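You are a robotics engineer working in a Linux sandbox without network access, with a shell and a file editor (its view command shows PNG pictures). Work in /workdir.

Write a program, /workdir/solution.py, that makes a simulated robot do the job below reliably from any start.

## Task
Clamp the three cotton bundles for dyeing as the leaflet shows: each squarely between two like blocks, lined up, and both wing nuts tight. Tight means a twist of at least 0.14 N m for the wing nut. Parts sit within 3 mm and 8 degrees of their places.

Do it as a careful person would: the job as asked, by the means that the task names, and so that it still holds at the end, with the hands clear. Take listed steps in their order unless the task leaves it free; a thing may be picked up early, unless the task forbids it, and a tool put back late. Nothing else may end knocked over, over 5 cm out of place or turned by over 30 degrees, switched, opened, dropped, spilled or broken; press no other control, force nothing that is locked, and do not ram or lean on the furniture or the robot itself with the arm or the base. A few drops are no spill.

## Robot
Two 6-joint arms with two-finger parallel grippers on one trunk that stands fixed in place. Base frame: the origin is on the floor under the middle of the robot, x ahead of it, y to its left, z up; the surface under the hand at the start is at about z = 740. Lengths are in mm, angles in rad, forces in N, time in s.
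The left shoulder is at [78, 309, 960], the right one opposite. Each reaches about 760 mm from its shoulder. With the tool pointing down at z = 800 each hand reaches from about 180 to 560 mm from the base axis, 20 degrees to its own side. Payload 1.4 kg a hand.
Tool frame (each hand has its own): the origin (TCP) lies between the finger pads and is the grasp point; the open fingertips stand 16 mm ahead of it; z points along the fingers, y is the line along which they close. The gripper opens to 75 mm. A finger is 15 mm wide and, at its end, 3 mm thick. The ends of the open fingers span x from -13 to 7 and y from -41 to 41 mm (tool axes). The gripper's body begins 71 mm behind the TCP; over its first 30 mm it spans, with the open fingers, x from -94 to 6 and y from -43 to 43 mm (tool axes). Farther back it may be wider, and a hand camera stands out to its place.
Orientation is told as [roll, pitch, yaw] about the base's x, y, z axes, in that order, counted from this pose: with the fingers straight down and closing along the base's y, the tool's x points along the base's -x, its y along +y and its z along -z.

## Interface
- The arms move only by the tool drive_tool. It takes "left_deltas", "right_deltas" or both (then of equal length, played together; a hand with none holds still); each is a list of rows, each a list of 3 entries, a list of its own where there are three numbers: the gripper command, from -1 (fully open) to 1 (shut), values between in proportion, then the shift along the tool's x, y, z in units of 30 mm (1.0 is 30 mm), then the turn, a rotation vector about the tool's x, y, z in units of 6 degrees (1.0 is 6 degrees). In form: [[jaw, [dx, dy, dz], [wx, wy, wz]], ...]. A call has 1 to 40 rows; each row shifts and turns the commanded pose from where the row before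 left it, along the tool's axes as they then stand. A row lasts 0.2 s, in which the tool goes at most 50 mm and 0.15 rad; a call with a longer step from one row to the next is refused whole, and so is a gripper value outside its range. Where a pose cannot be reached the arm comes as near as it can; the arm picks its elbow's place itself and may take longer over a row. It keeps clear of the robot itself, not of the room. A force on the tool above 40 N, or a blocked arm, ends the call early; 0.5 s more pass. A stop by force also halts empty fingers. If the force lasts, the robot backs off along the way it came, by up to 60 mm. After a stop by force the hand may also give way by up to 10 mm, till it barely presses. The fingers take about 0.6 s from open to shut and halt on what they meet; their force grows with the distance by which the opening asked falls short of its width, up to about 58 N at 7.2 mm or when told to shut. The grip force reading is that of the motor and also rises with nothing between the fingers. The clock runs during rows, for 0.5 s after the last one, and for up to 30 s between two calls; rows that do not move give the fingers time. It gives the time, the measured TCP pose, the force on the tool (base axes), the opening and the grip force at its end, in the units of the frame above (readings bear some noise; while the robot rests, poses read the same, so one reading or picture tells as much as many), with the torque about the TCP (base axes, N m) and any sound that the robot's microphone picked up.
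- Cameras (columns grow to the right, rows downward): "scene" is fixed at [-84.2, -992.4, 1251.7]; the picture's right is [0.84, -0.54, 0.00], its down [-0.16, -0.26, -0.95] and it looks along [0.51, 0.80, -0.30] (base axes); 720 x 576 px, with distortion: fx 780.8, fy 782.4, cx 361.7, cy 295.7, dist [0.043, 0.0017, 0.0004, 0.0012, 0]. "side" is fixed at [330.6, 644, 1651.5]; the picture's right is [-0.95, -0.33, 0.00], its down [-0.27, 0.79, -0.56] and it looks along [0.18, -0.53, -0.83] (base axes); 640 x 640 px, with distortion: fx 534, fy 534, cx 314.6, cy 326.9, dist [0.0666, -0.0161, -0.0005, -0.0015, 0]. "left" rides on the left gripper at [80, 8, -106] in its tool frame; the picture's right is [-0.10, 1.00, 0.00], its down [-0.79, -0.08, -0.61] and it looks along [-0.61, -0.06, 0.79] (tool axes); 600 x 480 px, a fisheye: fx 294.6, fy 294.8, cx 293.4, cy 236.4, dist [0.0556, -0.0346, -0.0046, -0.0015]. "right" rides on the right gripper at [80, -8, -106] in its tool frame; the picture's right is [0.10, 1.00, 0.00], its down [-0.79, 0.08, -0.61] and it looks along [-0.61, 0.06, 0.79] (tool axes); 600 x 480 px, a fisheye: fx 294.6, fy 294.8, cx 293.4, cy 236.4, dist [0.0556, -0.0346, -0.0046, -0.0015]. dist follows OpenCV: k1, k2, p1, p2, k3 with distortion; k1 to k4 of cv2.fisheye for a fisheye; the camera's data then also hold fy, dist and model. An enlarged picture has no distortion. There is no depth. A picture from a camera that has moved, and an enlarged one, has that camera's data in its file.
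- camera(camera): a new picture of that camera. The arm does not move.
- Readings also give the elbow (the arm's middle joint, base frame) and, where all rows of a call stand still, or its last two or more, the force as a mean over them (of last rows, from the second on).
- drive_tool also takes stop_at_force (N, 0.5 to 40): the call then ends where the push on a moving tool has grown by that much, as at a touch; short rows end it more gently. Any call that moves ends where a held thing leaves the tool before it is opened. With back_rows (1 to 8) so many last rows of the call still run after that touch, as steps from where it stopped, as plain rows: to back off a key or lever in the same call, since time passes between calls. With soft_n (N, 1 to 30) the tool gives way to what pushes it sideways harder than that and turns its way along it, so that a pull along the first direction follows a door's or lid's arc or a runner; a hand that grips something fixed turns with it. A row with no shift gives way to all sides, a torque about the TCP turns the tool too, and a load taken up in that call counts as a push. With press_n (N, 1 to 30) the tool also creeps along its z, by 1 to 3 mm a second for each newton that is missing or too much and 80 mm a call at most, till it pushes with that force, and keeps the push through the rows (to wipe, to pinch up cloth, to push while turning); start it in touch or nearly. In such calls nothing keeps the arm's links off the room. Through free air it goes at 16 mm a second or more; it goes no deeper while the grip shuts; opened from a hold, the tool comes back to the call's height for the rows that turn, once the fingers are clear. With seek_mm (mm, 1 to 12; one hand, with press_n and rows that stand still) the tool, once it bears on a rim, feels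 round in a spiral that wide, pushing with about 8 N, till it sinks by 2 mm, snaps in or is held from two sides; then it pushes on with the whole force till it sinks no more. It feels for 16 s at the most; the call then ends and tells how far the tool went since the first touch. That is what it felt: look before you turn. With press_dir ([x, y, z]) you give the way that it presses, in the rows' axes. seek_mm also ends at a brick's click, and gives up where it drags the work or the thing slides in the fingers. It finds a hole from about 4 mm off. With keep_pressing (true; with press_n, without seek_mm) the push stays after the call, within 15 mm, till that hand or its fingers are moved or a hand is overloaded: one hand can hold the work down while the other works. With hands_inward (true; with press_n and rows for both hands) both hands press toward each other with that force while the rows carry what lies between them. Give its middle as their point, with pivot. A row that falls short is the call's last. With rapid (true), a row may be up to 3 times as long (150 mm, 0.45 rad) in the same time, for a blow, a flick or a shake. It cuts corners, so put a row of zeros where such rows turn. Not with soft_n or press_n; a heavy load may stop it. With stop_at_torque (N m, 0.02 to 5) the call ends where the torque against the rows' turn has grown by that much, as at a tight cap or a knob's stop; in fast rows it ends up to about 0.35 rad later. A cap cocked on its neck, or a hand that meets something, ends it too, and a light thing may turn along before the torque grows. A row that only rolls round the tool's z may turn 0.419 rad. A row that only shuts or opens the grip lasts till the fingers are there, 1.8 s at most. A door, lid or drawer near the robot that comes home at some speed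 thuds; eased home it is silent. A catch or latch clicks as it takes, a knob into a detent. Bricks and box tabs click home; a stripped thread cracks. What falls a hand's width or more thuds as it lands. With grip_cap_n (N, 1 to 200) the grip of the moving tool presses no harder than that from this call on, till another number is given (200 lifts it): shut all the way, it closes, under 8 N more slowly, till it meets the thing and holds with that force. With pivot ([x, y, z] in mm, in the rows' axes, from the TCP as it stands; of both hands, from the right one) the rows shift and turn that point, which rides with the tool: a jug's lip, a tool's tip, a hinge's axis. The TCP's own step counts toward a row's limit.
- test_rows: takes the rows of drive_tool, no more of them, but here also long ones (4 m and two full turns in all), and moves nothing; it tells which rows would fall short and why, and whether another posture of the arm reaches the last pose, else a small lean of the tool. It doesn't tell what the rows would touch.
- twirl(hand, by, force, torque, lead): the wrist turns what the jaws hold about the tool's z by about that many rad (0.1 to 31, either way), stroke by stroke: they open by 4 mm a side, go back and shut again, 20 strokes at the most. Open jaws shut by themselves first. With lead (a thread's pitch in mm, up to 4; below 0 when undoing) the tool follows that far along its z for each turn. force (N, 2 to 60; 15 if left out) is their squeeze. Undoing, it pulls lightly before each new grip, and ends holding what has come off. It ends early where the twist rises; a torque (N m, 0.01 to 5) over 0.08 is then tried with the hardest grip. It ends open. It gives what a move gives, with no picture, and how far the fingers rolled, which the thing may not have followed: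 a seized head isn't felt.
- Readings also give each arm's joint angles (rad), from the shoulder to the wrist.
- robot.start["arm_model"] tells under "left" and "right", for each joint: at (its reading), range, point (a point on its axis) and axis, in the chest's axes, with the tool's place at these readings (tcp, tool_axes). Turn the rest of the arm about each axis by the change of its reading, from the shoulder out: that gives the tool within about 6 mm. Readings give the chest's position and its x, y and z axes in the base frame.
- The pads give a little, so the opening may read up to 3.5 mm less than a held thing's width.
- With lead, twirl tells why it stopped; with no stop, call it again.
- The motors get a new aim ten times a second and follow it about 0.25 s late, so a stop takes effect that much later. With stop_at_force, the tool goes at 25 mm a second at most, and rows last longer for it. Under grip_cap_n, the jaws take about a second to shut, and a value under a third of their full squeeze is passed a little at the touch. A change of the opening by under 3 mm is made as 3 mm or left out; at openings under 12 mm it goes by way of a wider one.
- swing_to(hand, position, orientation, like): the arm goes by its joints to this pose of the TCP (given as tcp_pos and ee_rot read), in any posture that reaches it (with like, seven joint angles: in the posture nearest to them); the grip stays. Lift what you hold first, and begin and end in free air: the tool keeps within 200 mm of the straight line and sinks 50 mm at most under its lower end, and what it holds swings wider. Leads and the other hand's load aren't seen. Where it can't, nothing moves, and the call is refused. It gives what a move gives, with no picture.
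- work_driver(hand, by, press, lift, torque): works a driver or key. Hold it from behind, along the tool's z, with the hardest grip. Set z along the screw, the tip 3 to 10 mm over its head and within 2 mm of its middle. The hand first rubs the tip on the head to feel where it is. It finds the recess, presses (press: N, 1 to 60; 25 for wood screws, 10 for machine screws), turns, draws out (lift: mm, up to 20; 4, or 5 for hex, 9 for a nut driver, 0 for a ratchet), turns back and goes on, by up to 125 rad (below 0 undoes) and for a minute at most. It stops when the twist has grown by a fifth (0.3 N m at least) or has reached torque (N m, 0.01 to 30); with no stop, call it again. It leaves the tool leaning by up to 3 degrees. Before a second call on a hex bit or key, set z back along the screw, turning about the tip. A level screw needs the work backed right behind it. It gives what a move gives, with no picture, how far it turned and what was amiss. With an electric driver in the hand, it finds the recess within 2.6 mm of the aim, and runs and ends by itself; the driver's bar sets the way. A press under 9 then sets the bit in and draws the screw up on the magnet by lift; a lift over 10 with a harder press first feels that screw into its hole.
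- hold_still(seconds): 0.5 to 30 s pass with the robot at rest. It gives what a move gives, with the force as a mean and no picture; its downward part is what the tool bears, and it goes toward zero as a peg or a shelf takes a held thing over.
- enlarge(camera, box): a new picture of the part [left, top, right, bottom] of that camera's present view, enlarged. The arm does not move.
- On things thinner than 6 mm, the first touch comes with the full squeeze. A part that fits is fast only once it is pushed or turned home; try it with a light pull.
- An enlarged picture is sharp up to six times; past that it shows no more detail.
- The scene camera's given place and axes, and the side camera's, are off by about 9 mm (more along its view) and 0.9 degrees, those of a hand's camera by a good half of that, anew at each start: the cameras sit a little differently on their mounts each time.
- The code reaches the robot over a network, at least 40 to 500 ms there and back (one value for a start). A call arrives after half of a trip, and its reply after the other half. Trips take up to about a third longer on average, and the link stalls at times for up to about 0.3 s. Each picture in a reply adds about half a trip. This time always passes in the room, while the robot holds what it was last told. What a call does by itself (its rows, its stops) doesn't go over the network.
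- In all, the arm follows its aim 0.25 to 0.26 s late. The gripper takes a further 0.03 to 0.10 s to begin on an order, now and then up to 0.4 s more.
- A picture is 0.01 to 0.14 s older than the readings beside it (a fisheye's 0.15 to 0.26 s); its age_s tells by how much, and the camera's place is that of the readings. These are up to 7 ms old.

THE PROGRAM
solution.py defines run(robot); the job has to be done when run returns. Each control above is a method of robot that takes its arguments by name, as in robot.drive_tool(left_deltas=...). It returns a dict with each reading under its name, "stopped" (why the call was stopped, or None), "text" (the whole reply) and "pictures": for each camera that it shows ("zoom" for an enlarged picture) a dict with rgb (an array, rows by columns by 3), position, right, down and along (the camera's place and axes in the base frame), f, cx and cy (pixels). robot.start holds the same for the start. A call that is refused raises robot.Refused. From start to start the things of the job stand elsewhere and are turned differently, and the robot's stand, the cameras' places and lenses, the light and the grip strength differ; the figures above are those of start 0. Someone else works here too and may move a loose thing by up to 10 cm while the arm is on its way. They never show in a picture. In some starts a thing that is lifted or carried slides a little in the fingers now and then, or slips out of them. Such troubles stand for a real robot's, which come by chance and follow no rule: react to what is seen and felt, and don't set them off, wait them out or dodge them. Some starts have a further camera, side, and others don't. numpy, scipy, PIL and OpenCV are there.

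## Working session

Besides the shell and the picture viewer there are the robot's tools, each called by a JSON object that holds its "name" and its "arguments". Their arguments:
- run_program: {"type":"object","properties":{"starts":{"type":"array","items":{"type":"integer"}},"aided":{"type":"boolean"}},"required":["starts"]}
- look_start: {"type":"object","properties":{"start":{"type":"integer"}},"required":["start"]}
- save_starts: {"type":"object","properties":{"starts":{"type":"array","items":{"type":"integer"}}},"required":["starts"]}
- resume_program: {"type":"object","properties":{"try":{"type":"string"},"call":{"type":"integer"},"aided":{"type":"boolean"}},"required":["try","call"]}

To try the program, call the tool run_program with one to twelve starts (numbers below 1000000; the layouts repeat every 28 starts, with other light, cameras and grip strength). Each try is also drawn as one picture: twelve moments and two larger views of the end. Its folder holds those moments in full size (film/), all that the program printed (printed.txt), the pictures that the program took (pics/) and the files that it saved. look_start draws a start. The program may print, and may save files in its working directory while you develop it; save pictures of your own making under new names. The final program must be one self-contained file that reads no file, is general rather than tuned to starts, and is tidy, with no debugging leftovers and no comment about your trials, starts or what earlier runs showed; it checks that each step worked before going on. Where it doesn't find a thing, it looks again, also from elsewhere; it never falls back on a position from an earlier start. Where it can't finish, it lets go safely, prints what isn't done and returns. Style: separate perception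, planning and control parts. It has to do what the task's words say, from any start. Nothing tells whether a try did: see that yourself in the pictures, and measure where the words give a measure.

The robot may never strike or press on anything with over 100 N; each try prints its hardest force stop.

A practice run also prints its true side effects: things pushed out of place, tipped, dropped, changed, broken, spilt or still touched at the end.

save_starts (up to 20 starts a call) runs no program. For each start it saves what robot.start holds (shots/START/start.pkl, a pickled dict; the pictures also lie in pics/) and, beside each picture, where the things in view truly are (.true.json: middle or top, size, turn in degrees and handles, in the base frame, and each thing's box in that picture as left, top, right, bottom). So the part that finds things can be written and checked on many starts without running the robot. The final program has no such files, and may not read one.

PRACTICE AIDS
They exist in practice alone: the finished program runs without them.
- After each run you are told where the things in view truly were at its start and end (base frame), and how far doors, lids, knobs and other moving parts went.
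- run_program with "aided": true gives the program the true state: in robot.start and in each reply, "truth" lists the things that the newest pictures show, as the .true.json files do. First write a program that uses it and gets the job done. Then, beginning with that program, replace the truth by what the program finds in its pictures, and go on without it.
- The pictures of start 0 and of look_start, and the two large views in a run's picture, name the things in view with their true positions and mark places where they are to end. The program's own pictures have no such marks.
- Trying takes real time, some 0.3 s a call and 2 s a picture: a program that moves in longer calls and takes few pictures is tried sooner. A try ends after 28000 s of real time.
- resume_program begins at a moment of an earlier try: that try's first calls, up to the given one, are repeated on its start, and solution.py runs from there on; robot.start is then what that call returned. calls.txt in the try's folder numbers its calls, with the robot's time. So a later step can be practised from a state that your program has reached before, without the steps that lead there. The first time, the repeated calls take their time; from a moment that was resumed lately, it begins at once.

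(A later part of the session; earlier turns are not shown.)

```bash
cd /workdir; for d in runs/062_*; do echo "== $d"; grep -E "TROUBLE|REFUSED" $d/log.txt | cut -c1-130 | awk '!s[$1]++'; done; grep -E "VERDICT|true " runs/062_start223/log.txt | cut -c1-220
```

```text
== runs/062_start158
[29 80s] TROUBLE in take the round has moved
== runs/062_start196
== runs/062_start198
== runs/062_start199
[25 78s] TROUBLE in slide_base the arm did not get there
[28 84s] TROUBLE in slide_base the base has moved
== runs/062_start200
== runs/062_start206
[46 104s] TROUBLE in take the square has moved
== runs/062_start210
== runs/062_start213
== runs/062_start215
== runs/062_start220
== runs/062_start221
[259 496s] TROUBLE in take stopped in row 5 (left hand): the held thing left the tool; the commanded pose is now the measured one
[356 667s] TROUBLE in take stopped in row 4 (left hand): the held thing left the tool; the commanded pose is now the measured one
== runs/062_start223
[187 388s] TROUBLE in take the round is not where it was
[353 661s] TROUBLE in fit_bar the arm is too short for that
[411 766s] TROUBLE in fit_bar the arm is too short for that
[426 792s] TROUBLE in fit_bar the arm is too short for that
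[27 74s]   measure #78 bundle 6 OK sup 0.92 shown 0.71 d 145 (2.9 3.0 0.2|0.5 -0.4 -0.5) onbase est (5.2 181.5 48.0 yaw 72.8 tilt 1.1) true (3.2 183.3 46.0 yaw -107.0 tilt 0.0) 1
[47 129s]   measure #106 round 0 OK sup 0.83 shown 0.69 d 152 (-0.4 -0.9 0.1|0.1 0.1 0.0) onbase est (82.3 159.5 45.8 yaw 70.6 tilt 0.3) true (80.6 160.9 45.0 yaw 42.0 tilt 0.0) 0
[50 133s]   measure #114 round 0 OK sup 0.78 shown 0.69 d 151 (0.2 0.1 0.1|0.2 -0.9 0.0) onbase est (-76.9 -1.2 48.4 yaw 120.2 tilt 0.4) true (-77.6 -0.1 49.0 yaw 92.0 tilt 0.0) 1
[53 136s]   measure #120 round 0 OK sup 0.76 shown 0.70 d 151 (0.1 0.2 0.1|-1.2 -0.5 0.1) onbase est (-75.9 0.3 22.4 yaw 120.3 tilt 1.0) true (-76.7 0.3 23.0 yaw 92.0 tilt 0.0) 1
[58 143s]   measure #128 round 0 OK sup 0.86 shown 0.71 d 185 (1.0 -0.0 -1.8|-0.4 -1.3 -0.0) onbase est (-75.4 0.6 12.9 yaw 119.7 tilt 1.5) true (-75.4 -0.3 12.0 yaw 90.0 tilt 0.0) 0
[64 156s]   measure #134 square 1 OK sup 0.95 shown 0.66 d 150 (1.0 -0.4 0.8|0.1 1.9 -0.7) onbase est (195.9 164.4 45.6 yaw -50.3 tilt 1.5) true (194.0 165.8 44.0 yaw -140.0 tilt 0.0) 0
[66 161s]   measure #136 round 0 OK sup 0.93 shown 0.70 d 196 (-0.7 -0.5 -0.4|0.3 0.2 0.0) onbase est (-75.6 -0.1 11.9 yaw 120.0 tilt 0.0) true (-75.4 -0.3 12.0 yaw 90.0 tilt 0.0) 0
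[67 161s]   measure #138 square 1 OK sup 0.91 shown 0.68 d 151 (0.0 0.1 0.0|0.3 0.1 0.5) onbase est (1.0 -1.6 48.0 yaw -89.5 tilt 0.3) true (1.3 -0.6 48.0 yaw 180.0 tilt 0.0) 1
[69 163s]   measure #140 round 0 OK sup 0.93 shown 0.70 d 180 (-0.1 0.0 -0.0|0.2 0.2 0.0) onbase est (-75.5 -0.1 11.9 yaw 120.0 tilt 0.1) true (-75.4 -0.3 12.0 yaw 90.0 tilt 0.0) 0
[70 163s]   measure #142 square 1 OK sup 0.98 shown 0.68 d 150 (-0.8 0.2 0.6|0.2 0.4 0.1) onbase est (0.6 1.3 22.8 yaw -90.0 tilt 0.3) true (0.2 2.2 22.0 yaw 180.0 tilt 0.0) 1
[72 166s]   measure #144 round 0 OK sup 0.94 shown 0.70 d 178 (-0.2 0.0 -0.1|0.1 0.1 0.0) onbase est (-75.5 -0.1 11.9 yaw 120.0 tilt 0.1) true (-75.4 -0.3 12.0 yaw 90.0 tilt 0.0) 0
[73 166s]   measure #146 square 1 OK sup 0.97 shown 0.68 d 150 (-0.5 0.1 0.4|0.1 0.1 0.1) onbase est (-0.3 -0.1 21.9 yaw -89.9 tilt 0.1) true (-0.4 0.9 21.0 yaw 180.0 tilt 0.0) 2
[77 172s]   measure #148 round 0 OK sup 0.93 shown 0.70 d 200 (-0.3 -0.2 -0.2|0.2 0.1 -0.0) onbase est (-75.4 -0.1 11.9 yaw 120.0 tilt 0.1) true (-75.4 -0.3 12.0 yaw 90.0 tilt 0.0) 0
[78 172s]   measure #150 square 1 OK sup 0.91 shown 0.81 d 180 (-0.6 0.3 -0.1|-0.4 -0.4 -0.0) onbase est (-0.2 1.0 12.9 yaw -90.1 tilt 0.3) true (-0.4 0.9 12.0 yaw 180.0 tilt 0.0) 0
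[84 186s]   measure #156 triangle 5 OK sup 0.93 shown 0.72 d 149 (-0.6 -1.3 0.7|1.2 -1.8 0.3) onbase est (200.6 103.9 43.0 yaw 85.7 tilt 1.2) true (199.5 105.7 42.0 yaw -154.0 tilt 0.0) 0
[86 190s]   measure #158 square 1 OK sup 0.98 shown 0.45 d 144 (-0.7 -0.3 -0.2|0.1 -0.0 -0.0) onbase est (-0.1 0.3 12.0 yaw -90.0 tilt 0.0) true (-0.4 0.9 12.0 yaw 180.0 tilt 0.0) 0
[87 190s]   measure #161 triangle 5 OK sup 0.93 shown 0.72 d 149 (0.2 0.2 0.3|-0.1 0.1 0.2) onbase est (77.0 -4.3 49.8 yaw 120.5 tilt 0.4) true (76.1 -3.8 50.0 yaw -120.0 tilt 0.0) 1
[89 193s]   measure #163 square 1 OK sup 0.97 shown 0.61 d 118 (-0.2 -0.0 -0.6|0.0 -0.1 0.1) onbase est (-0.2 0.5 11.9 yaw -90.0 tilt 0.0) true (-0.4 0.9 12.0 yaw 180.0 tilt 0.0) 0
[90 193s]   measure #164 triangle 5 OK sup 0.91 shown 0.72 d 149 (0.1 0.2 0.2|-0.0 -0.0 -0.1) onbase est (76.2 -4.4 21.6 yaw 120.0 tilt 0.3) true (75.2 -4.2 22.0 yaw -120.0 tilt 0.0) 1
[94 198s]   measure #166 square 1 OK sup 0.99 shown 0.45 d 150 (-0.1 -1.0 0.3|0.1 -0.0 -0.0) onbase est (-0.3 0.5 11.9 yaw -90.0 tilt 0.0) true (-0.4 0.9 12.0 yaw 180.0 tilt 0.0) 0
[95 198s]   measure #169 triangle 5 OK sup 0.97 shown 0.76 d 181 (1.3 0.4 -1.1|-0.3 -0.1 0.1) onbase est (75.3 -4.3 13.2 yaw 120.0 tilt 0.3) true (75.2 -4.2 12.0 yaw -120.0 tilt 0.0) 0
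[97 206s]   measure #172 square 1 OK sup 0.99 shown 0.56 d 270 (-0.5 -0.2 0.3|-0.0 -0.3 -0.1) onbase est (-0.3 0.5 11.9 yaw -90.0 tilt 0.1) true (-0.4 0.9 12.0 yaw 180.0 tilt 0.0) 0
[97 206s]   measure #173 round 0 OK sup 0.93 shown 0.68 d 278 (-1.0 0.2 -0.6|0.1 0.4 0.1) onbase est (-75.4 -0.1 11.9 yaw 120.0 tilt 0.1) true (-75.4 -0.3 12.0 yaw 90.0 tilt 0.0) 0
[101 214s]   measure #175 bundle 6 OK sup 0.93 shown 0.72 d 147 (0.8 -0.6 0.8|0.6 -0.4 -0.2) onbase est (-31.5 129.7 46.2 yaw 84.8 tilt 0.7) true (-32.2 130.4 45.0 yaw -95.0 tilt 0.0) 0
[103 219s]   measure #177 round 0 OK sup 0.76 shown 0.35 d 188 (0.5 0.7 -0.4|-0.1 -0.1 -0.0) onbase est (-75.4 -0.1 11.9 yaw 120.0 tilt 0.1) true (-75.4 -0.3 12.0 yaw 90.0 tilt 0.0) 0
[103 219s]   measure #178 square 1 OK sup 0.98 shown 0.45 d 159 (-0.1 -0.8 -0.3|0.1 -0.0 -0.1) onbase est (-0.4 0.5 12.0 yaw -90.0 tilt 0.1) true (-0.4 0.9 12.0 yaw 180.0 tilt 0.0) 0
[104 219s]   measure #181 round 0 OK sup 0.83 shown 0.38 d 188 (-0.2 0.1 0.1|-0.1 -0.1 0.0) onbase est (-75.4 -0.2 11.9 yaw 120.0 tilt 0.1) true (-75.4 -0.3 12.0 yaw 90.0 tilt 0.0) 0
[104 219s]   measure #182 bundle 6 OK sup 0.89 shown 0.72 d 147 (0.4 -0.1 0.5|-0.2 0.4 0.2) onbase est (-75.1 -1.1 63.6 yaw 0.6 tilt 0.7) true (-74.1 -0.8 63.0 yaw -179.0 tilt 0.0) 1
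[106 222s]   measure #184 square 1 OK sup 0.98 shown 0.48 d 140 (-0.1 -0.1 -0.1|-0.0 -0.0 -0.1) onbase est (-0.4 0.5 12.0 yaw -90.0 tilt 0.1) true (-0.4 0.9 12.0 yaw 180.0 tilt 0.0) 0
[107 222s]   measure #187 bundle 6 OK sup 0.80 shown 0.72 d 147 (0.1 -0.0 0.2|-0.1 0.5 0.3) onbase est (-76.0 1.3 43.9 yaw 0.3 tilt 0.5) true (-76.1 1.6 44.0 yaw 180.0 tilt 0.0) 0
[109 225s]   measure #189 square 1 OK sup 0.93 shown 0.61 d 127 (-0.0 -0.3 -0.6|0.1 0.0 0.1) onbase est (-0.4 0.5 12.0 yaw -90.0 tilt 0.1) true (-0.4 0.9 12.0 yaw 180.0 tilt 0.0) 0
[110 225s]   measure #192 bundle 6 OK sup 0.87 shown 0.71 d 148 (-0.2 0.0 0.0|-0.0 -0.9 -0.3) onbase est (-75.6 -0.0 30.0 yaw -0.5 tilt 0.7) true (-75.4 -0.3 30.0 yaw 180.0 tilt 0.0) 0
[113 229s]   measure #194 square 1 OK sup 0.98 shown 0.52 d 169 (-0.0 -0.1 0.1|0.0 -0.0 -0.1) onbase est (-0.4 0.5 12.0 yaw -90.0 tilt 0.1) true (-0.4 0.9 12.0 yaw 180.0 tilt 0.0) 0
[114 229s]   measure #197 bundle 6 OK sup 0.86 shown 1.00 d 182 (0.2 -0.2 0.1|0.2 0.1 0.0) onbase est (-75.5 -0.2 28.0 yaw -0.4 tilt 0.1) true (-75.4 -0.3 28.0 yaw 180.0 tilt 0.0) 0
[123 258s]   measure #204 bundle 8 OK sup 0.84 shown 0.72 d 145 (-2.3 -0.5 -0.0|-0.4 0.3 -0.2) onbase est (-230.5 42.9 44.9 yaw 106.3 tilt 0.6) true (-231.2 43.6 45.0 yaw -73.0 tilt 0.0) 1
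[136 291s]   measure #215 bundle 8 OK sup 0.87 shown 0.72 d 146 (0.7 -2.2 0.6|0.8 0.3 0.1) onbase est (-235.2 47.6 42.3 yaw 106.4 tilt 0.7) true (-234.7 49.7 42.0 yaw -74.0 tilt 0.0) 0
[138 297s]   measure #217 square 1 OK sup 0.98 shown 0.45 d 188 (-0.2 -0.2 -0.2|-0.0 -0.1 0.0) onbase est (-0.5 0.6 12.0 yaw -90.0 tilt 0.1) true (-0.4 0.9 12.0 yaw 180.0 tilt 0.0) 0
[138 297s]   measure #218 bundle 6 OK sup 0.90 shown 0.95 d 195 (0.1 -0.2 0.1|-0.1 0.3 0.0) onbase est (-75.4 -0.2 28.0 yaw -0.4 tilt 0.1) true (-75.4 -0.3 28.0 yaw 180.0 tilt 0.0) 0
[138 297s]   measure #219 triangle 5 OK sup 0.88 shown 0.76 d 200 (0.5 0.8 0.1|-0.1 0.4 -0.2) onbase est (75.6 -4.0 12.0 yaw 120.0 tilt 0.1) true (75.2 -4.2 12.0 yaw -120.0 tilt 0.0) 0
[139 297s]   measure #221 square 1 OK sup 0.95 shown 0.45 d 187 (0.1 0.4 0.4|-0.1 0.1 -0.1) onbase est (-0.4 0.5 12.0 yaw -90.0 tilt 0.1) true (-0.4 0.9 12.0 yaw 180.0 tilt 0.0) 0
[139 297s]   measure #222 bundle 8 OK sup 0.87 shown 0.72 d 146 (0.1 -0.6 0.5|-0.5 -0.4 -0.4) onbase est (1.5 0.0 64.8 yaw 179.9 tilt 0.7) true (1.5 1.7 65.0 yaw 0.0 tilt 0.0) 1
[141 300s]   measure #224 bundle 6 OK sup 0.89 shown 0.86 d 179 (-0.1 -0.0 0.0|-0.2 0.2 0.1) onbase est (-75.4 -0.2 28.0 yaw -0.4 tilt 0.1) true (-75.4 -0.3 28.0 yaw 180.0 tilt 0.0) 0
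[141 300s]   measure #225 triangle 5 OK sup 0.90 shown 0.76 d 185 (0.1 0.6 -0.0|0.0 0.4 -0.2) onbase est (75.3 -4.0 11.9 yaw 120.0 tilt 0.1) true (75.2 -4.2 12.0 yaw -120.0 tilt 0.0) 0
[142 300s]   measure #227 bundle 8 OK sup 0.87 shown 0.72 d 146 (-0.0 -0.3 0.2|0.1 0.1 0.1) onbase est (-0.7 0.7 43.8 yaw -180.0 tilt 0.3) true (-0.7 1.9 44.0 yaw 0.0 tilt 0.0) 0
[144 303s]   measure #229 bundle 6 OK sup 0.89 shown 0.82 d 170 (-0.5 -0.1 0.1|-0.2 0.2 0.4) onbase est (-75.5 -0.2 28.0 yaw -0.3 tilt 0.1) true (-75.4 -0.3 28.0 yaw 180.0 tilt 0.0) 0
[144 303s]   measure #230 triangle 5 OK sup 0.91 shown 0.76 d 175 (-0.1 0.5 -0.0|0.1 0.3 -0.2) onbase est (75.2 -4.1 11.9 yaw 120.0 tilt 0.1) true (75.2 -4.2 12.0 yaw -120.0 tilt 0.0) 0
[145 303s]   measure #232 bundle 8 OK sup 0.88 shown 0.72 d 146 (-0.1 -0.2 0.2|-0.0 -0.0 -0.0) onbase est (0.6 0.5 30.1 yaw -179.9 tilt 0.0) true (0.6 1.3 30.0 yaw 0.0 tilt 0.0) 0
[147 306s]   measure #234 bundle 6 OK sup 0.90 shown 0.81 d 169 (-0.3 -0.1 0.0|-0.1 0.2 0.2) onbase est (-75.6 -0.2 28.0 yaw -0.3 tilt 0.2) true (-75.4 -0.3 28.0 yaw 180.0 tilt 0.0) 0
[147 306s]   measure #235 triangle 5 OK sup 0.93 shown 0.76 d 174 (-0.0 0.5 -0.0|0.1 0.3 -0.2) onbase est (75.1 -4.1 11.9 yaw 120.0 tilt 0.2) true (75.2 -4.2 12.0 yaw -120.0 tilt 0.0) 0
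[148 306s]   measure #237 bundle 8 OK sup 0.88 shown 0.72 d 146 (-0.0 -0.1 0.0|-0.1 0.0 -0.0) onbase est (-0.1 -0.1 29.6 yaw 179.9 tilt 0.3) true (-0.4 0.9 30.0 yaw 0.0 tilt 0.0) 0
[151 310s]   measure #239 bundle 6 OK sup 0.92 shown 0.92 d 197 (-0.0 0.0 0.0|-0.2 0.1 -0.1) onbase est (-75.6 -0.2 28.0 yaw -0.3 tilt 0.2) true (-75.4 -0.3 28.0 yaw 180.0 tilt 0.0) 0
[151 310s]   measure #240 triangle 5 OK sup 0.89 shown 0.76 d 205 (0.3 0.1 0.1|-0.0 0.3 -0.0) onbase est (75.1 -4.1 11.9 yaw 119.9 tilt 0.2) true (75.2 -4.2 12.0 yaw -120.0 tilt 0.0) 0
[152 310s]   measure #242 bundle 8 OK sup 0.89 shown 1.00 d 179 (0.2 -0.1 0.1|0.7 0.1 -0.1) onbase est (-0.3 0.0 28.0 yaw 179.8 tilt 0.2) true (-0.4 0.9 28.0 yaw 0.0 tilt 0.0) 0
[155 324s]   measure #247 bundle 6 OK sup 0.94 shown 0.53 d 239 (-0.2 0.3 0.3|0.0 -0.2 0.0) onbase est (-75.5 -0.2 28.1 yaw -0.3 tilt 0.2) true (-75.4 -0.3 28.0 yaw 180.0 tilt 0.0) 0
[155 324s]   measure #248 bundle 8 OK sup 0.92 shown 0.46 d 303 (0.4 -0.7 0.2|-0.3 0.3 0.2) onbase est (-0.3 0.2 28.1 yaw 179.9 tilt 0.2) true (-0.4 0.9 28.0 yaw 0.0 tilt 0.0) 0
[160 339s]   measure #250 bundle 6 OK sup 0.95 shown 1.00 d 157 (-0.3 0.8 0.3|0.0 0.7 -0.3) onbase est (-75.5 -0.1 28.1 yaw -0.3 tilt 0.3) true (-75.4 -0.3 28.0 yaw 180.0 tilt 0.0) 0
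[160 339s]   measure #251 bundle 8 OK sup 0.82 shown 1.00 d 210 (0.2 -0.4 0.1|-0.6 0.1 -0.2) onbase est (-0.3 0.4 28.1 yaw 179.8 tilt 0.1) true (-0.4 0.9 28.0 yaw 0.0 tilt 0.0) 0
[160 339s]   measure #252 triangle 5 OK sup 0.95 shown 0.39 d 283 (-0.6 0.2 0.0|-0.0 -0.0 -0.1) onbase est (75.1 -4.2 11.9 yaw 119.9 tilt 0.2) true (75.2 -4.2 12.0 yaw -120.0 tilt 0.0) 0
[161 339s]   measure #254 bundle 7 OK sup 0.79 shown 0.74 d 150 (2.7 -1.0 -4.1|0.1 -2.4 -0.2) onbase est (-85.2 105.3 42.4 yaw 32.0 tilt 1.5) true (-83.0 106.7 38.0 yaw -148.0 tilt 0.0) 4
[168 359s]   measure #257 bundle 6 OK sup 0.98 shown 0.55 d 241 (-0.5 0.3 0.5|-0.4 -0.4 -0.2) onbase est (-75.5 -0.1 28.1 yaw -0.3 tilt 0.3) true (-75.4 -0.3 28.0 yaw 180.0 tilt 0.0) 0
[168 359s]   measure #258 bundle 8 OK sup 0.87 shown 0.56 d 269 (-0.3 -0.1 -0.6|-0.0 0.3 -0.0) onbase est (-0.3 0.4 28.1 yaw 179.8 tilt 0.2) true (-0.4 0.9 28.0 yaw 0.0 tilt 0.0) 0
[172 367s]   measure #260 bundle 7 OK sup 0.76 shown 0.70 d 147 (-0.3 -0.4 1.3|0.0 -0.0 -0.1) onbase est (-82.3 105.5 46.2 yaw 31.0 tilt 0.2) true (-84.3 107.2 46.0 yaw -149.0 tilt 0.0) 0
[174 373s]   measure #262 triangle 5 OK sup 0.94 shown 0.40 d 188 (-1.6 -1.4 -0.8|0.1 0.1 -0.1) onbase est (75.2 -4.3 11.9 yaw 119.9 tilt 0.2) true (75.2 -4.2 12.0 yaw -120.0 tilt 0.0) 0
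[174 373s]   measure #263 bundle 8 OK sup 0.99 shown 0.54 d 142 (0.1 -0.7 0.8|0.1 -0.2 -0.2) onbase est (-0.3 0.5 28.1 yaw 179.8 tilt 0.2) true (-0.4 0.9 28.0 yaw 0.0 tilt 0.0) 0
[175 373s]   measure #266 triangle 5 OK sup 0.96 shown 0.41 d 188 (-0.4 -0.5 0.4|-0.0 -0.1 -0.1) onbase est (75.3 -4.3 11.9 yaw 120.0 tilt 0.2) true (75.2 -4.2 12.0 yaw -120.0 tilt 0.0) 0
[175 373s]   measure #267 bundle 7 OK sup 0.89 shown 0.70 d 147 (0.2 0.7 0.6|-0.5 0.0 0.1) onbase est (75.2 -0.3 64.7 yaw 90.4 tilt 0.2) true (75.4 0.3 64.0 yaw -90.0 tilt 0.0) 0
[177 375s]   measure #268 bundle 8 OK sup 0.99 shown 0.56 d 121 (0.7 -0.4 0.9|-0.0 -0.1 -0.1) onbase est (-0.4 0.5 28.1 yaw 179.8 tilt 0.2) true (-0.4 0.9 28.0 yaw 0.0 tilt 0.0) 0
[178 375s]   measure #270 bundle 7 OK sup 0.89 shown 0.70 d 147 (-0.0 0.3 0.2|-0.0 -0.0 0.0) onbase est (76.1 0.3 43.1 yaw 90.1 tilt 0.4) true (75.4 0.3 42.0 yaw -90.0 tilt 0.0) 0
[180 378s]   measure #271 bundle 8 OK sup 0.99 shown 0.58 d 108 (0.6 -0.1 0.6|-0.0 -0.0 -0.1) onbase est (-0.4 0.5 28.2 yaw 179.8 tilt 0.2) true (-0.4 0.9 28.0 yaw 0.0 tilt 0.0) 0
[181 378s]   measure #272 bundle 7 OK sup 0.85 shown 0.70 d 146 (0.0 0.2 0.3|-0.0 0.2 0.0) onbase est (75.5 -0.2 29.3 yaw 90.0 tilt 0.2) true (75.4 0.3 29.0 yaw -90.0 tilt 0.0) 1
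[184 382s]   measure #274 bundle 8 OK sup 0.99 shown 0.54 d 150 (0.3 -0.1 0.4|0.1 -0.1 -0.2) onbase est (-0.4 0.5 28.2 yaw 179.8 tilt 0.2) true (-0.4 0.9 28.0 yaw 0.0 tilt 0.0) 0
[185 382s]   measure #277 bundle 7 OK sup 0.86 shown 1.00 d 181 (-0.2 0.3 0.3|0.1 0.0 -0.5) onbase est (75.5 -0.4 28.0 yaw 89.5 tilt 0.0) true (75.4 0.3 28.0 yaw -90.0 tilt 0.0) 0
[187 388s]   measure #281 bundle 7 OK sup 0.89 shown 0.38 d 213 (0.1 0.3 0.1|-0.1 0.0 -0.4) onbase est (75.3 -0.4 28.1 yaw 89.4 tilt 0.0) true (75.4 0.3 28.0 yaw -90.0 tilt 0.0) 0
[189 391s]   measure #285 bundle 7 OK sup 0.98 shown 0.69 d 257 (-0.0 0.2 0.2|0.1 0.1 -0.1) onbase est (75.3 -0.4 28.1 yaw 89.4 tilt 0.1) true (75.4 0.3 28.0 yaw -90.0 tilt 0.0) 0
[191 395s]   measure #290 bundle 7 OK sup 0.95 shown 0.29 d 188 (-0.1 0.0 -0.1|-0.1 -0.2 0.3) onbase est (75.3 -0.4 28.1 yaw 89.5 tilt 0.0) true (75.4 0.3 28.0 yaw -90.0 tilt 0.0) 0
[195 402s]   measure #291 round 3 OK sup 0.61 shown 0.72 d 149 (-0.3 -0.2 -1.1|0.1 -1.0 -0.0) onbase est (224.6 -48.5 43.4 yaw 106.9 tilt 0.6) true (224.1 -47.5 42.0 yaw 93.0 tilt 0.0) 0
[197 407s]   measure #293 bundle 6 OK sup 0.92 shown 0.77 d 194 (0.3 0.0 0.1|0.2 -0.1 0.0) onbase est (-75.5 -0.1 28.1 yaw -0.4 tilt 0.2) true (-75.4 -0.3 28.0 yaw 180.0 tilt 0.0) 0
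< truncated lines 101-500 >
...nbase est (0.6 -0.4 63.8 yaw -0.1 tilt 0.1) true (0.4 -0.9 64.0 yaw 179.0 tilt 0.0) 0
[703 1353s]   measure #880 nut 11 OK sup 0.80 shown 1.00 d 149 (0.7 1.3 0.1|1.6 -0.5 -0.2) onbase est (-129.1 -0.4 77.6 yaw -104.0 tilt 0.4) true (-129.6 0.5 77.0 yaw 76.0 tilt 0.0) 0
[705 1360s]   measure #881 bar 9 OK sup 0.80 shown 0.21 d 262 (2.6 0.6 1.0|-0.0 -0.2 -0.0) onbase est (0.6 -0.4 63.8 yaw -0.1 tilt 0.1) true (0.4 -0.9 64.0 yaw 179.0 tilt 0.0) 0
[705 1360s]   measure #883 nut 11 OK sup 0.78 shown 1.00 d 151 (0.1 -0.8 -0.5|-0.4 -0.1 1.1) onbase est (-129.7 -0.2 76.9 yaw -102.8 tilt 0.5) true (-129.6 0.5 77.0 yaw 76.0 tilt 0.0) 0
[718 1382s]   measure #884 bar 9 OK sup 0.89 shown 0.13 d 151 (2.0 -0.9 0.6|0.4 0.2 -0.3) onbase est (0.6 -0.4 63.8 yaw -0.1 tilt 0.1) true (0.0 0.0 64.0 yaw 180.0 tilt 0.0) 0
[718 1382s]   measure #886 nut 11 OK sup 0.85 shown 0.87 d 148 (0.3 -0.2 0.1|0.0 0.8 -0.2) onbase est (-129.7 -0.2 76.6 yaw 138.4 tilt 0.3) true (-130.0 -0.9 77.0 yaw -42.0 tilt 0.0) 0
[720 1384s]   measure #887 bar 9 OK sup 0.85 shown 0.13 d 148 (0.4 0.3 -0.1|0.3 0.2 -0.0) onbase est (0.6 -0.4 63.8 yaw -0.1 tilt 0.1) true (0.0 0.0 64.0 yaw 180.0 tilt 0.0) 0
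[720 1384s]   measure #889 nut 11 OK sup 0.84 shown 0.87 d 148 (0.2 -0.2 0.2|0.1 0.2 0.0) onbase est (-129.8 -0.1 76.5 yaw 135.4 tilt 0.3) true (-130.0 -0.9 76.0 yaw -45.0 tilt 0.0) 0
[722 1386s]   measure #890 bar 9 OK sup 0.86 shown 0.14 d 145 (0.6 0.3 -0.1|0.2 0.2 0.0) onbase est (0.6 -0.4 63.8 yaw -0.1 tilt 0.1) true (0.9 0.4 64.0 yaw 180.0 tilt 0.0) 0
[722 1386s]   measure #892 nut 11 OK sup 0.84 shown 0.87 d 148 (0.1 -0.3 0.3|0.1 0.3 0.2) onbase est (-129.8 -0.1 76.5 yaw 133.0 tilt 0.2) true (-130.0 -0.9 77.0 yaw -47.0 tilt 0.0) 0
[724 1389s]   measure #893 bar 9 OK sup 0.88 shown 0.12 d 142 (0.2 0.2 -0.2|0.3 0.1 -0.1) onbase est (0.6 -0.4 63.8 yaw -0.1 tilt 0.1) true (0.0 0.0 64.0 yaw 180.0 tilt 0.0) 0
[724 1389s]   measure #895 nut 11 OK sup 0.85 shown 0.87 d 148 (0.1 -0.1 0.0|0.1 0.3 0.2) onbase est (-129.8 -0.1 76.5 yaw 129.9 tilt 0.2) true (-130.4 0.1 76.0 yaw -50.0 tilt 0.0) 0
[726 1391s]   measure #896 bar 9 OK sup 0.99 shown 0.12 d 139 (0.0 0.6 0.1|0.3 0.0 -0.0) onbase est (0.6 -0.4 63.8 yaw -0.1 tilt 0.1) true (0.0 0.0 64.0 yaw 180.0 tilt 0.0) 0
[726 1391s]   measure #898 nut 11 OK sup 0.86 shown 0.87 d 148 (0.0 -0.0 0.0|0.0 0.5 -0.1) onbase est (-129.8 -0.1 76.5 yaw 127.3 tilt 0.3) true (-130.4 0.1 76.0 yaw -53.0 tilt 0.0) 0
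[729 1396s] VERDICT ro(0 -1|-0) sq(-1 1|0) tr(-1 -0|-0) bu(-0 0|0) bu(-1 1|0) bu(-1 -1|-1) ro(-1 -0|-0) sq(-1 -0|0) tr(-1 1|-0) ba(0 0|0) nu(-0 0|826) nu(-1 -0|832)
[731 1403s]   measure #899 bar 9 OK sup 0.81 shown 0.15 d 159 (1.7 1.2 0.5|-0.0 -0.1 -0.1) onbase est (0.6 -0.4 63.8 yaw -0.1 tilt 0.1) true (0.0 0.0 64.0 yaw 180.0 tilt 0.0) 0
[731 1403s]   measure #901 nut 12 OK sup 0.76 shown 1.00 d 170 (-0.6 -2.6 0.3|-0.4 0.0 -0.3) onbase est (130.0 -0.1 82.5 yaw -72.0 tilt 0.1) true (129.5 -0.4 82.0 yaw 108.0 tilt 0.0) 0
[733 1405s]   measure #902 bar 9 OK sup 0.99 shown 0.13 d 159 (-0.4 0.1 0.5|0.0 -0.1 -0.0) onbase est (0.6 -0.4 63.8 yaw -0.1 tilt 0.1) true (0.0 0.0 64.0 yaw 180.0 tilt 0.0) 0
[733 1405s]   measure #904 nut 12 OK sup 0.77 shown 1.00 d 170 (0.2 -0.0 -0.0|-0.3 0.0 -0.1) onbase est (130.0 -0.1 82.3 yaw -72.0 tilt 0.2) true (129.5 -0.4 82.0 yaw 108.0 tilt 0.0) 0
[735 1408s]   measure #905 bar 9 OK sup 0.99 shown 0.12 d 131 (-0.8 0.1 0.1|0.1 -0.1 0.0) onbase est (0.6 -0.4 63.8 yaw -0.1 tilt 0.1) true (0.0 0.0 64.0 yaw 180.0 tilt 0.0) 0
[735 1408s]   measure #907 nut 12 OK sup 0.80 shown 1.00 d 150 (0.1 0.3 -0.4|-0.4 -0.0 -0.0) onbase est (130.0 -0.1 82.2 yaw -72.0 tilt 0.3) true (129.5 -0.4 82.0 yaw 108.0 tilt 0.0) 0
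[740 1422s]   measure #908 bar 9 OK sup 0.92 shown 0.21 d 263 (-0.2 -1.5 1.1|-0.1 0.4 -0.3) onbase est (0.6 -0.4 63.8 yaw -0.1 tilt 0.1) true (0.0 0.0 64.0 yaw 180.0 tilt 0.0) 0
[740 1422s]   measure #910 nut 12 OK sup 0.79 shown 1.00 d 149 (0.1 -0.4 0.5|-0.3 0.3 0.7) onbase est (130.0 -0.0 81.8 yaw 109.1 tilt 0.3) true (129.5 -0.4 82.0 yaw -72.0 tilt 0.0) 0
[742 1430s]   measure #911 bar 9 OK sup 0.93 shown 0.12 d 129 (4.1 1.1 0.3|0.1 -0.1 0.3) onbase est (0.6 -0.4 63.8 yaw -0.1 tilt 0.1) true (0.0 0.0 64.0 yaw 180.0 tilt 0.0) 0
[742 1430s]   measure #913 nut 12 OK sup 0.79 shown 1.00 d 151 (-0.1 0.7 -0.3|0.3 -0.1 -0.6) onbase est (130.0 -0.1 81.7 yaw 108.6 tilt 0.3) true (129.5 -0.4 82.0 yaw -72.0 tilt 0.0) 0
[747 1442s]   measure #914 bar 9 OK sup 0.93 shown 0.22 d 263 (-1.2 -0.7 -0.2|-0.1 0.3 -0.1) onbase est (0.6 -0.4 63.8 yaw -0.1 tilt 0.1) true (0.0 0.0 64.0 yaw 180.0 tilt 0.0) 0
[747 1442s]   measure #916 nut 12 OK sup 0.77 shown 1.00 d 149 (-0.1 0.5 0.7|-0.0 -0.4 0.9) onbase est (129.9 -0.1 81.3 yaw -70.1 tilt 0.4) true (129.5 -0.4 81.0 yaw 109.0 tilt 0.0) 0
[749 1450s]   measure #917 bar 9 OK sup 0.91 shown 0.13 d 129 (6.1 1.5 -0.4|0.0 -0.1 0.2) onbase est (0.6 -0.4 63.8 yaw -0.1 tilt 0.1) true (0.0 0.0 64.0 yaw 180.0 tilt 0.0) 0
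[749 1450s]   measure #919 nut 12 OK sup 0.77 shown 1.00 d 152 (-0.5 -2.4 -0.8|0.3 0.2 0.3) onbase est (129.9 -0.2 81.1 yaw -69.5 tilt 0.3) true (129.5 -0.4 81.0 yaw 109.0 tilt 0.0) 0
[754 1463s]   measure #920 bar 9 OK sup 0.78 shown 0.25 d 263 (-2.1 -1.9 -1.4|-0.1 0.1 -0.1) onbase est (0.6 -0.4 63.8 yaw -0.1 tilt 0.1) true (0.0 0.0 64.0 yaw 180.0 tilt 0.0) 0
[754 1463s]   measure #922 nut 12 OK sup 0.76 shown 1.00 d 150 (0.1 -0.6 0.9|0.0 0.3 -0.5) onbase est (129.9 -0.1 80.8 yaw 110.5 tilt 0.3) true (129.9 -1.4 81.0 yaw -70.0 tilt 0.0) 0
[756 1471s]   measure #923 bar 9 OK sup 0.97 shown 0.11 d 127 (2.4 2.0 0.1|0.0 -0.0 0.2) onbase est (0.6 -0.4 63.8 yaw -0.1 tilt 0.1) true (0.0 0.0 64.0 yaw 180.0 tilt 0.0) 0
[756 1471s]   measure #925 nut 12 OK sup 0.81 shown 1.00 d 149 (-0.5 0.6 0.0|0.1 -0.3 -0.2) onbase est (129.8 -0.2 80.6 yaw 110.5 tilt 0.3) true (129.9 -1.4 81.0 yaw -70.0 tilt 0.0) 0
[761 1484s]   measure #926 bar 9 OK sup 0.83 shown 0.23 d 262 (-2.6 -1.5 -1.1|-0.2 0.1 -0.1) onbase est (0.6 -0.3 63.8 yaw -0.1 tilt 0.1) true (0.0 0.0 64.0 yaw 180.0 tilt 0.0) 0
[761 1484s]   measure #928 nut 12 OK sup 0.78 shown 1.00 d 149 (0.1 0.5 0.7|0.1 -0.2 0.3) onbase est (129.8 -0.2 80.3 yaw -68.7 tilt 0.3) true (129.5 -0.4 80.0 yaw 111.0 tilt 0.0) 0
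[763 1491s]   measure #929 bar 9 OK sup 0.94 shown 0.12 d 129 (2.8 2.3 -0.6|0.0 -0.0 0.3) onbase est (0.6 -0.3 63.8 yaw -0.1 tilt 0.1) true (0.0 0.0 64.0 yaw 180.0 tilt 0.0) 0
[763 1491s]   measure #931 nut 12 OK sup 0.79 shown 1.00 d 150 (0.8 -1.0 0.6|0.1 0.3 -0.4) onbase est (129.8 -0.3 80.1 yaw -68.8 tilt 0.3) true (129.5 -0.4 80.0 yaw 111.0 tilt 0.0) 0
[769 1506s]   measure #932 bar 9 OK sup 0.93 shown 0.21 d 259 (-1.5 -1.7 0.8|-0.2 0.3 0.2) onbase est (0.6 -0.3 63.8 yaw -0.0 tilt 0.1) true (0.0 0.0 64.0 yaw 180.0 tilt 0.0) 0
[769 1506s]   measure #934 nut 12 OK sup 0.76 shown 1.00 d 147 (-0.8 0.0 0.2|0.0 -0.1 0.0) onbase est (129.8 -0.4 79.7 yaw 108.4 tilt 0.3) true (129.5 -0.4 80.0 yaw -71.0 tilt 0.0) 0
[771 1513s]   measure #935 bar 9 OK sup 1.00 shown 0.11 d 128 (0.9 1.6 0.4|0.0 -0.0 0.5) onbase est (0.6 -0.3 63.8 yaw -0.0 tilt 0.1) true (0.0 0.0 64.0 yaw 180.0 tilt 0.0) 0
[771 1513s]   measure #937 nut 12 OK sup 0.77 shown 1.00 d 150 (-1.0 0.2 -0.0|0.4 -0.3 0.6) onbase est (129.8 -0.4 79.6 yaw 109.3 tilt 0.3) true (129.5 -0.4 80.0 yaw -71.0 tilt 0.0) 0
[776 1526s]   measure #938 bar 9 OK sup 0.92 shown 0.21 d 260 (-0.9 -0.9 0.4|-0.2 0.3 -0.1) onbase est (0.6 -0.2 63.8 yaw -0.0 tilt 0.1) true (0.0 0.0 64.0 yaw 180.0 tilt 0.0) 0
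[776 1526s]   measure #940 nut 12 OK sup 0.75 shown 1.00 d 148 (0.5 0.1 0.3|0.1 -0.3 -0.2) onbase est (129.9 -0.5 79.2 yaw -70.4 tilt 0.3) true (130.4 -0.1 79.0 yaw 110.0 tilt 0.0) 0
[778 1533s]   measure #941 bar 9 OK sup 0.98 shown 0.11 d 127 (0.6 1.5 0.1|0.1 -0.1 0.2) onbase est (0.6 -0.2 63.8 yaw -0.0 tilt 0.1) true (0.0 0.0 64.0 yaw 180.0 tilt 0.0) 0
[778 1533s]   measure #943 nut 12 OK sup 0.78 shown 1.00 d 149 (0.8 -0.3 0.1|-0.4 0.2 0.4) onbase est (129.8 -0.5 79.1 yaw -69.7 tilt 0.4) true (130.4 -0.1 79.0 yaw 110.0 tilt 0.0) 0
[783 1546s]   measure #944 bar 9 OK sup 0.78 shown 0.24 d 261 (-2.0 -2.0 -1.6|-0.3 -0.0 -0.6) onbase est (0.6 -0.2 63.8 yaw 0.0 tilt 0.1) true (0.0 0.0 64.0 yaw 180.0 tilt 0.0) 0
[783 1546s]   measure #946 nut 12 OK sup 0.76 shown 1.00 d 149 (0.6 -0.8 0.9|-0.1 0.4 -0.3) onbase est (129.8 -0.5 78.6 yaw 110.5 tilt 0.4) true (129.9 -1.4 79.0 yaw -70.0 tilt 0.0) 0
[785 1554s]   measure #947 bar 9 OK sup 0.97 shown 0.12 d 128 (2.8 1.8 -0.7|-0.0 -0.1 0.3) onbase est (0.6 -0.2 63.8 yaw -0.0 tilt 0.1) true (0.0 0.0 64.0 yaw 180.0 tilt 0.0) 0
[785 1554s]   measure #949 nut 12 OK sup 0.78 shown 1.00 d 151 (-0.2 0.4 0.3|-0.1 0.0 -0.7) onbase est (129.8 -0.5 78.6 yaw 110.0 tilt 0.4) true (129.9 -1.4 79.0 yaw -70.0 tilt 0.0) 0
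[790 1567s]   measure #950 bar 9 OK sup 0.92 shown 0.20 d 260 (-1.7 -0.7 -0.3|-0.2 0.1 -0.0) onbase est (0.6 -0.2 63.8 yaw -0.0 tilt 0.1) true (0.9 0.4 64.0 yaw 180.0 tilt 0.0) 0
[790 1567s]   measure #952 nut 12 OK sup 0.78 shown 1.00 d 147 (-0.6 0.6 0.6|0.0 -0.5 0.1) onbase est (129.8 -0.5 78.2 yaw -69.4 tilt 0.4) true (130.4 -0.1 78.0 yaw 110.0 tilt 0.0) 0
[792 1574s]   measure #953 bar 9 OK sup 0.98 shown 0.12 d 128 (1.6 1.7 -0.6|0.0 -0.1 0.3) onbase est (0.6 -0.2 63.8 yaw -0.0 tilt 0.1) true (0.9 0.4 64.0 yaw 180.0 tilt 0.0) 0
[792 1574s]   measure #955 nut 12 OK sup 0.77 shown 1.00 d 150 (0.0 -0.6 0.5|-0.3 0.0 -0.2) onbase est (129.8 -0.5 78.1 yaw -69.5 tilt 0.4) true (130.4 -0.1 78.0 yaw 110.0 tilt 0.0) 0
[798 1588s]   measure #956 bar 9 OK sup 0.93 shown 0.20 d 258 (-1.1 -1.8 1.9|-0.1 0.4 -0.5) onbase est (0.6 -0.2 63.8 yaw -0.0 tilt 0.1) true (0.5 1.3 64.0 yaw 180.0 tilt 0.0) 0
[798 1588s]   measure #958 nut 12 OK sup 0.78 shown 1.00 d 146 (0.2 -0.1 -0.1|-0.1 0.3 0.6) onbase est (129.8 -0.5 77.5 yaw 108.5 tilt 0.4) true (130.0 0.9 78.0 yaw -72.0 tilt 0.0) 0
[800 1596s]   measure #959 bar 9 OK sup 1.00 shown 0.12 d 127 (0.0 0.8 0.7|0.0 -0.1 0.3) onbase est (0.6 -0.2 63.8 yaw -0.0 tilt 0.1) true (0.5 1.3 64.0 yaw 180.0 tilt 0.0) 0
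[800 1596s]   measure #961 nut 12 OK sup 0.80 shown 1.00 d 150 (0.0 -0.0 0.3|0.3 -0.1 -0.2) onbase est (129.8 -0.5 77.6 yaw 108.2 tilt 0.4) true (130.0 0.9 78.0 yaw -72.0 tilt 0.0) 0
[819 1626s]   measure #962 bar 9 OK sup 0.92 shown 0.20 d 259 (-1.6 -2.0 0.6|-0.1 0.2 -0.8) onbase est (0.6 -0.2 63.8 yaw -0.0 tilt 0.1) true (0.0 0.0 64.0 yaw 179.0 tilt 0.0) 0
[819 1626s]   measure #964 nut 12 OK sup 0.78 shown 1.00 d 148 (-0.5 0.8 0.7|0.2 -0.3 1.4) onbase est (129.8 -0.4 77.1 yaw -69.9 tilt 0.4) true (129.9 -1.4 77.0 yaw 109.0 tilt 0.0) 0
[821 1633s]   measure #965 bar 9 OK sup 0.99 shown 0.12 d 125 (1.6 1.1 -0.2|0.0 -0.0 0.3) onbase est (0.6 -0.2 63.8 yaw -0.0 tilt 0.1) true (0.0 0.0 64.0 yaw 179.0 tilt 0.0) 0
[821 1633s]   measure #967 nut 12 OK sup 0.79 shown 1.00 d 149 (-0.0 -0.3 0.3|-0.2 0.1 -0.6) onbase est (129.8 -0.4 77.1 yaw -70.5 tilt 0.4) true (129.9 -1.4 77.0 yaw 109.0 tilt 0.0) 0
[838 1660s]   measure #968 bar 9 OK sup 0.88 shown 0.20 d 254 (0.3 0.0 2.4|-0.2 0.2 -0.2) onbase est (0.6 -0.2 63.8 yaw -0.0 tilt 0.1) true (0.9 0.4 64.0 yaw 179.0 tilt 0.0) 0
[838 1660s]   measure #970 nut 12 OK sup 0.85 shown 0.87 d 149 (0.1 0.1 -0.5|-0.1 0.1 0.2) onbase est (129.8 -0.4 76.5 yaw 122.8 tilt 0.4) true (129.5 -0.4 77.0 yaw -58.0 tilt 0.0) 0
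[841 1665s]   measure #971 bar 9 OK sup 0.92 shown 0.18 d 260 (-1.1 -0.7 -0.6|0.0 0.1 -0.2) onbase est (0.6 -0.2 63.8 yaw -0.0 tilt 0.1) true (0.9 0.4 64.0 yaw 179.0 tilt 0.0) 0
[841 1665s]   measure #973 nut 12 OK sup 0.85 shown 0.87 d 149 (0.6 -0.4 0.2|-0.2 0.3 1.0) onbase est (129.8 -0.4 76.5 yaw 110.2 tilt 0.4) true (129.5 -0.4 76.0 yaw -71.0 tilt 0.0) 0
[843 1667s]   measure #974 bar 9 OK sup 0.93 shown 0.21 d 259 (-0.4 -0.4 0.3|0.2 0.1 0.1) onbase est (0.6 -0.3 63.8 yaw -0.0 tilt 0.1) true (0.9 0.4 64.0 yaw 179.0 tilt 0.0) 0
[843 1667s]   measure #976 nut 12 OK sup 0.77 shown 1.00 d 149 (0.4 -0.1 0.0|-0.0 0.1 0.0) onbase est (129.8 -0.4 76.5 yaw 110.2 tilt 0.4) true (129.5 -0.4 77.0 yaw -71.0 tilt 0.0) 0
[845 1675s]   measure #977 bar 9 OK sup 0.99 shown 0.12 d 126 (0.8 0.8 -0.4|0.0 -0.1 0.3) onbase est (0.6 -0.3 63.8 yaw -0.0 tilt 0.1) true (0.9 0.4 64.0 yaw 179.0 tilt 0.0) 0
[845 1675s]   measure #979 nut 12 OK sup 0.76 shown 1.00 d 150 (0.1 0.3 0.5|0.2 -0.1 -0.5) onbase est (129.8 -0.4 76.6 yaw 109.6 tilt 0.4) true (129.5 -0.4 77.0 yaw -71.0 tilt 0.0) 0
[849 1680s]   measure #980 bar 9 OK sup 1.00 shown 0.10 d 124 (0.6 -0.1 0.3|0.0 -0.0 -0.1) onbase est (0.6 -0.3 63.8 yaw -0.0 tilt 0.1) true (0.9 0.4 64.0 yaw 179.0 tilt 0.0) 0
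[849 1680s]   measure #982 nut 12 OK sup 0.86 shown 0.87 d 148 (0.1 0.1 0.3|0.1 0.1 -0.3) onbase est (129.8 -0.4 76.7 yaw 107.8 tilt 0.4) true (129.5 -0.4 76.0 yaw -72.0 tilt 0.0) 0
[851 1683s]   measure #983 bar 9 OK sup 1.00 shown 0.09 d 123 (-0.2 -0.6 0.6|0.1 -0.0 -0.4) onbase est (0.6 -0.3 63.8 yaw -0.0 tilt 0.1) true (0.9 0.4 64.0 yaw 180.0 tilt 0.0) 0
[851 1683s]   measure #985 nut 12 OK sup 0.86 shown 0.87 d 148 (0.2 -0.2 0.0|0.1 -0.0 0.5) onbase est (129.8 -0.4 76.7 yaw 105.1 tilt 0.4) true (129.9 0.9 76.0 yaw -74.0 tilt 0.0) 0
[853 1685s]   measure #986 bar 9 OK sup 1.00 shown 0.07 d 122 (-0.9 0.4 0.3|0.0 -0.0 -0.3) onbase est (0.6 -0.3 63.8 yaw -0.0 tilt 0.1) true (0.9 0.4 64.0 yaw 180.0 tilt 0.0) 0
[853 1685s]   measure #988 nut 12 OK sup 0.85 shown 0.87 d 148 (0.2 -0.4 -0.3|0.1 -0.1 0.5) onbase est (129.8 -0.4 76.7 yaw 102.5 tilt 0.4) true (129.9 0.9 76.0 yaw -77.0 tilt 0.0) 0
[855 1687s]   measure #989 bar 9 OK sup 1.00 shown 0.08 d 122 (-0.2 7.3 0.1|-0.0 -0.0 -2.8) onbase est (0.6 -0.3 63.8 yaw -0.0 tilt 0.1) true (0.9 0.5 64.0 yaw -180.0 tilt 0.0) 0
[855 1687s]   measure #991 nut 12 OK sup 0.84 shown 0.87 d 148 (0.0 -0.5 -0.5|-0.0 0.1 1.5) onbase est (129.8 -0.4 76.6 yaw 101.1 tilt 0.4) true (130.6 1.4 76.0 yaw -77.0 tilt 0.0) 0
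[860 1697s] true lower round block [ 0.9 -0.1  0. ] est (-0.5 -0.4 -0.1|0.1 -0.0 0.0)
[860 1697s] true lower square block [-0.5  0.9  0. ] est (-0.5 -0.4 0.0|0.0 -0.0 -0.0)
[860 1697s] true lower triangle block [0.  1.5 0. ] est (0.0 0.8 -0.2|-0.0 0.2 -0.0)
[860 1697s] true bundle on the round block [ 0.9 -0.1  0. ] est (0.6 -0.1 0.3|-0.1 0.4 -0.5)
[860 1697s] true bundle on the square block [-0.5  0.9  0. ] est (0.6 -0.4 0.1|0.0 -0.1 -0.2)
[860 1697s] true bundle on the triangle block [-0.4  1.5  0. ] est (-0.7 1.2 0.1|-0.2 0.1 -0.4)
[860 1697s] true upper round block [-0.5  0.3  0. ] est (-0.4 0.5 -0.1|0.3 0.7 -0.2)
[860 1697s] true upper square block [0. 0. 0.] est (0.9 -0.2 0.1|-0.1 -0.3 -0.4)
[860 1697s] true upper triangle block [0.5 2.8 0. ] est (-0.2 -0.1 0.0|-0.0 -0.1 0.1)
[860 1697s] true bar [0.9 0.5 0. ] est (0.6 -0.3 -0.2|-0.0 -0.0 -0.0)
[860 1697s] true wing nut by the round blocks [-0.1 -0.1  0.3] est (-0.2 0.1 0.4|0.2 -0.1 -52.6)
[860 1697s] true wing nut by the triangle blocks [0.6 1.4 0.3] est (0.2 0.4 0.6|0.4 0.0 -78.9)
[860 1697s] VERDICT ro(1 -0|0) sq(-0 1|0) tr(0 1|-0) bu(1 -0|0) bu(-0 1|0) bu(-0 1|0) ro(-0 0|-0) sq(0 0|0) tr(0 3|-0) ba(1 0|0) nu(-0 -0|826) nu(1 1|826)
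```

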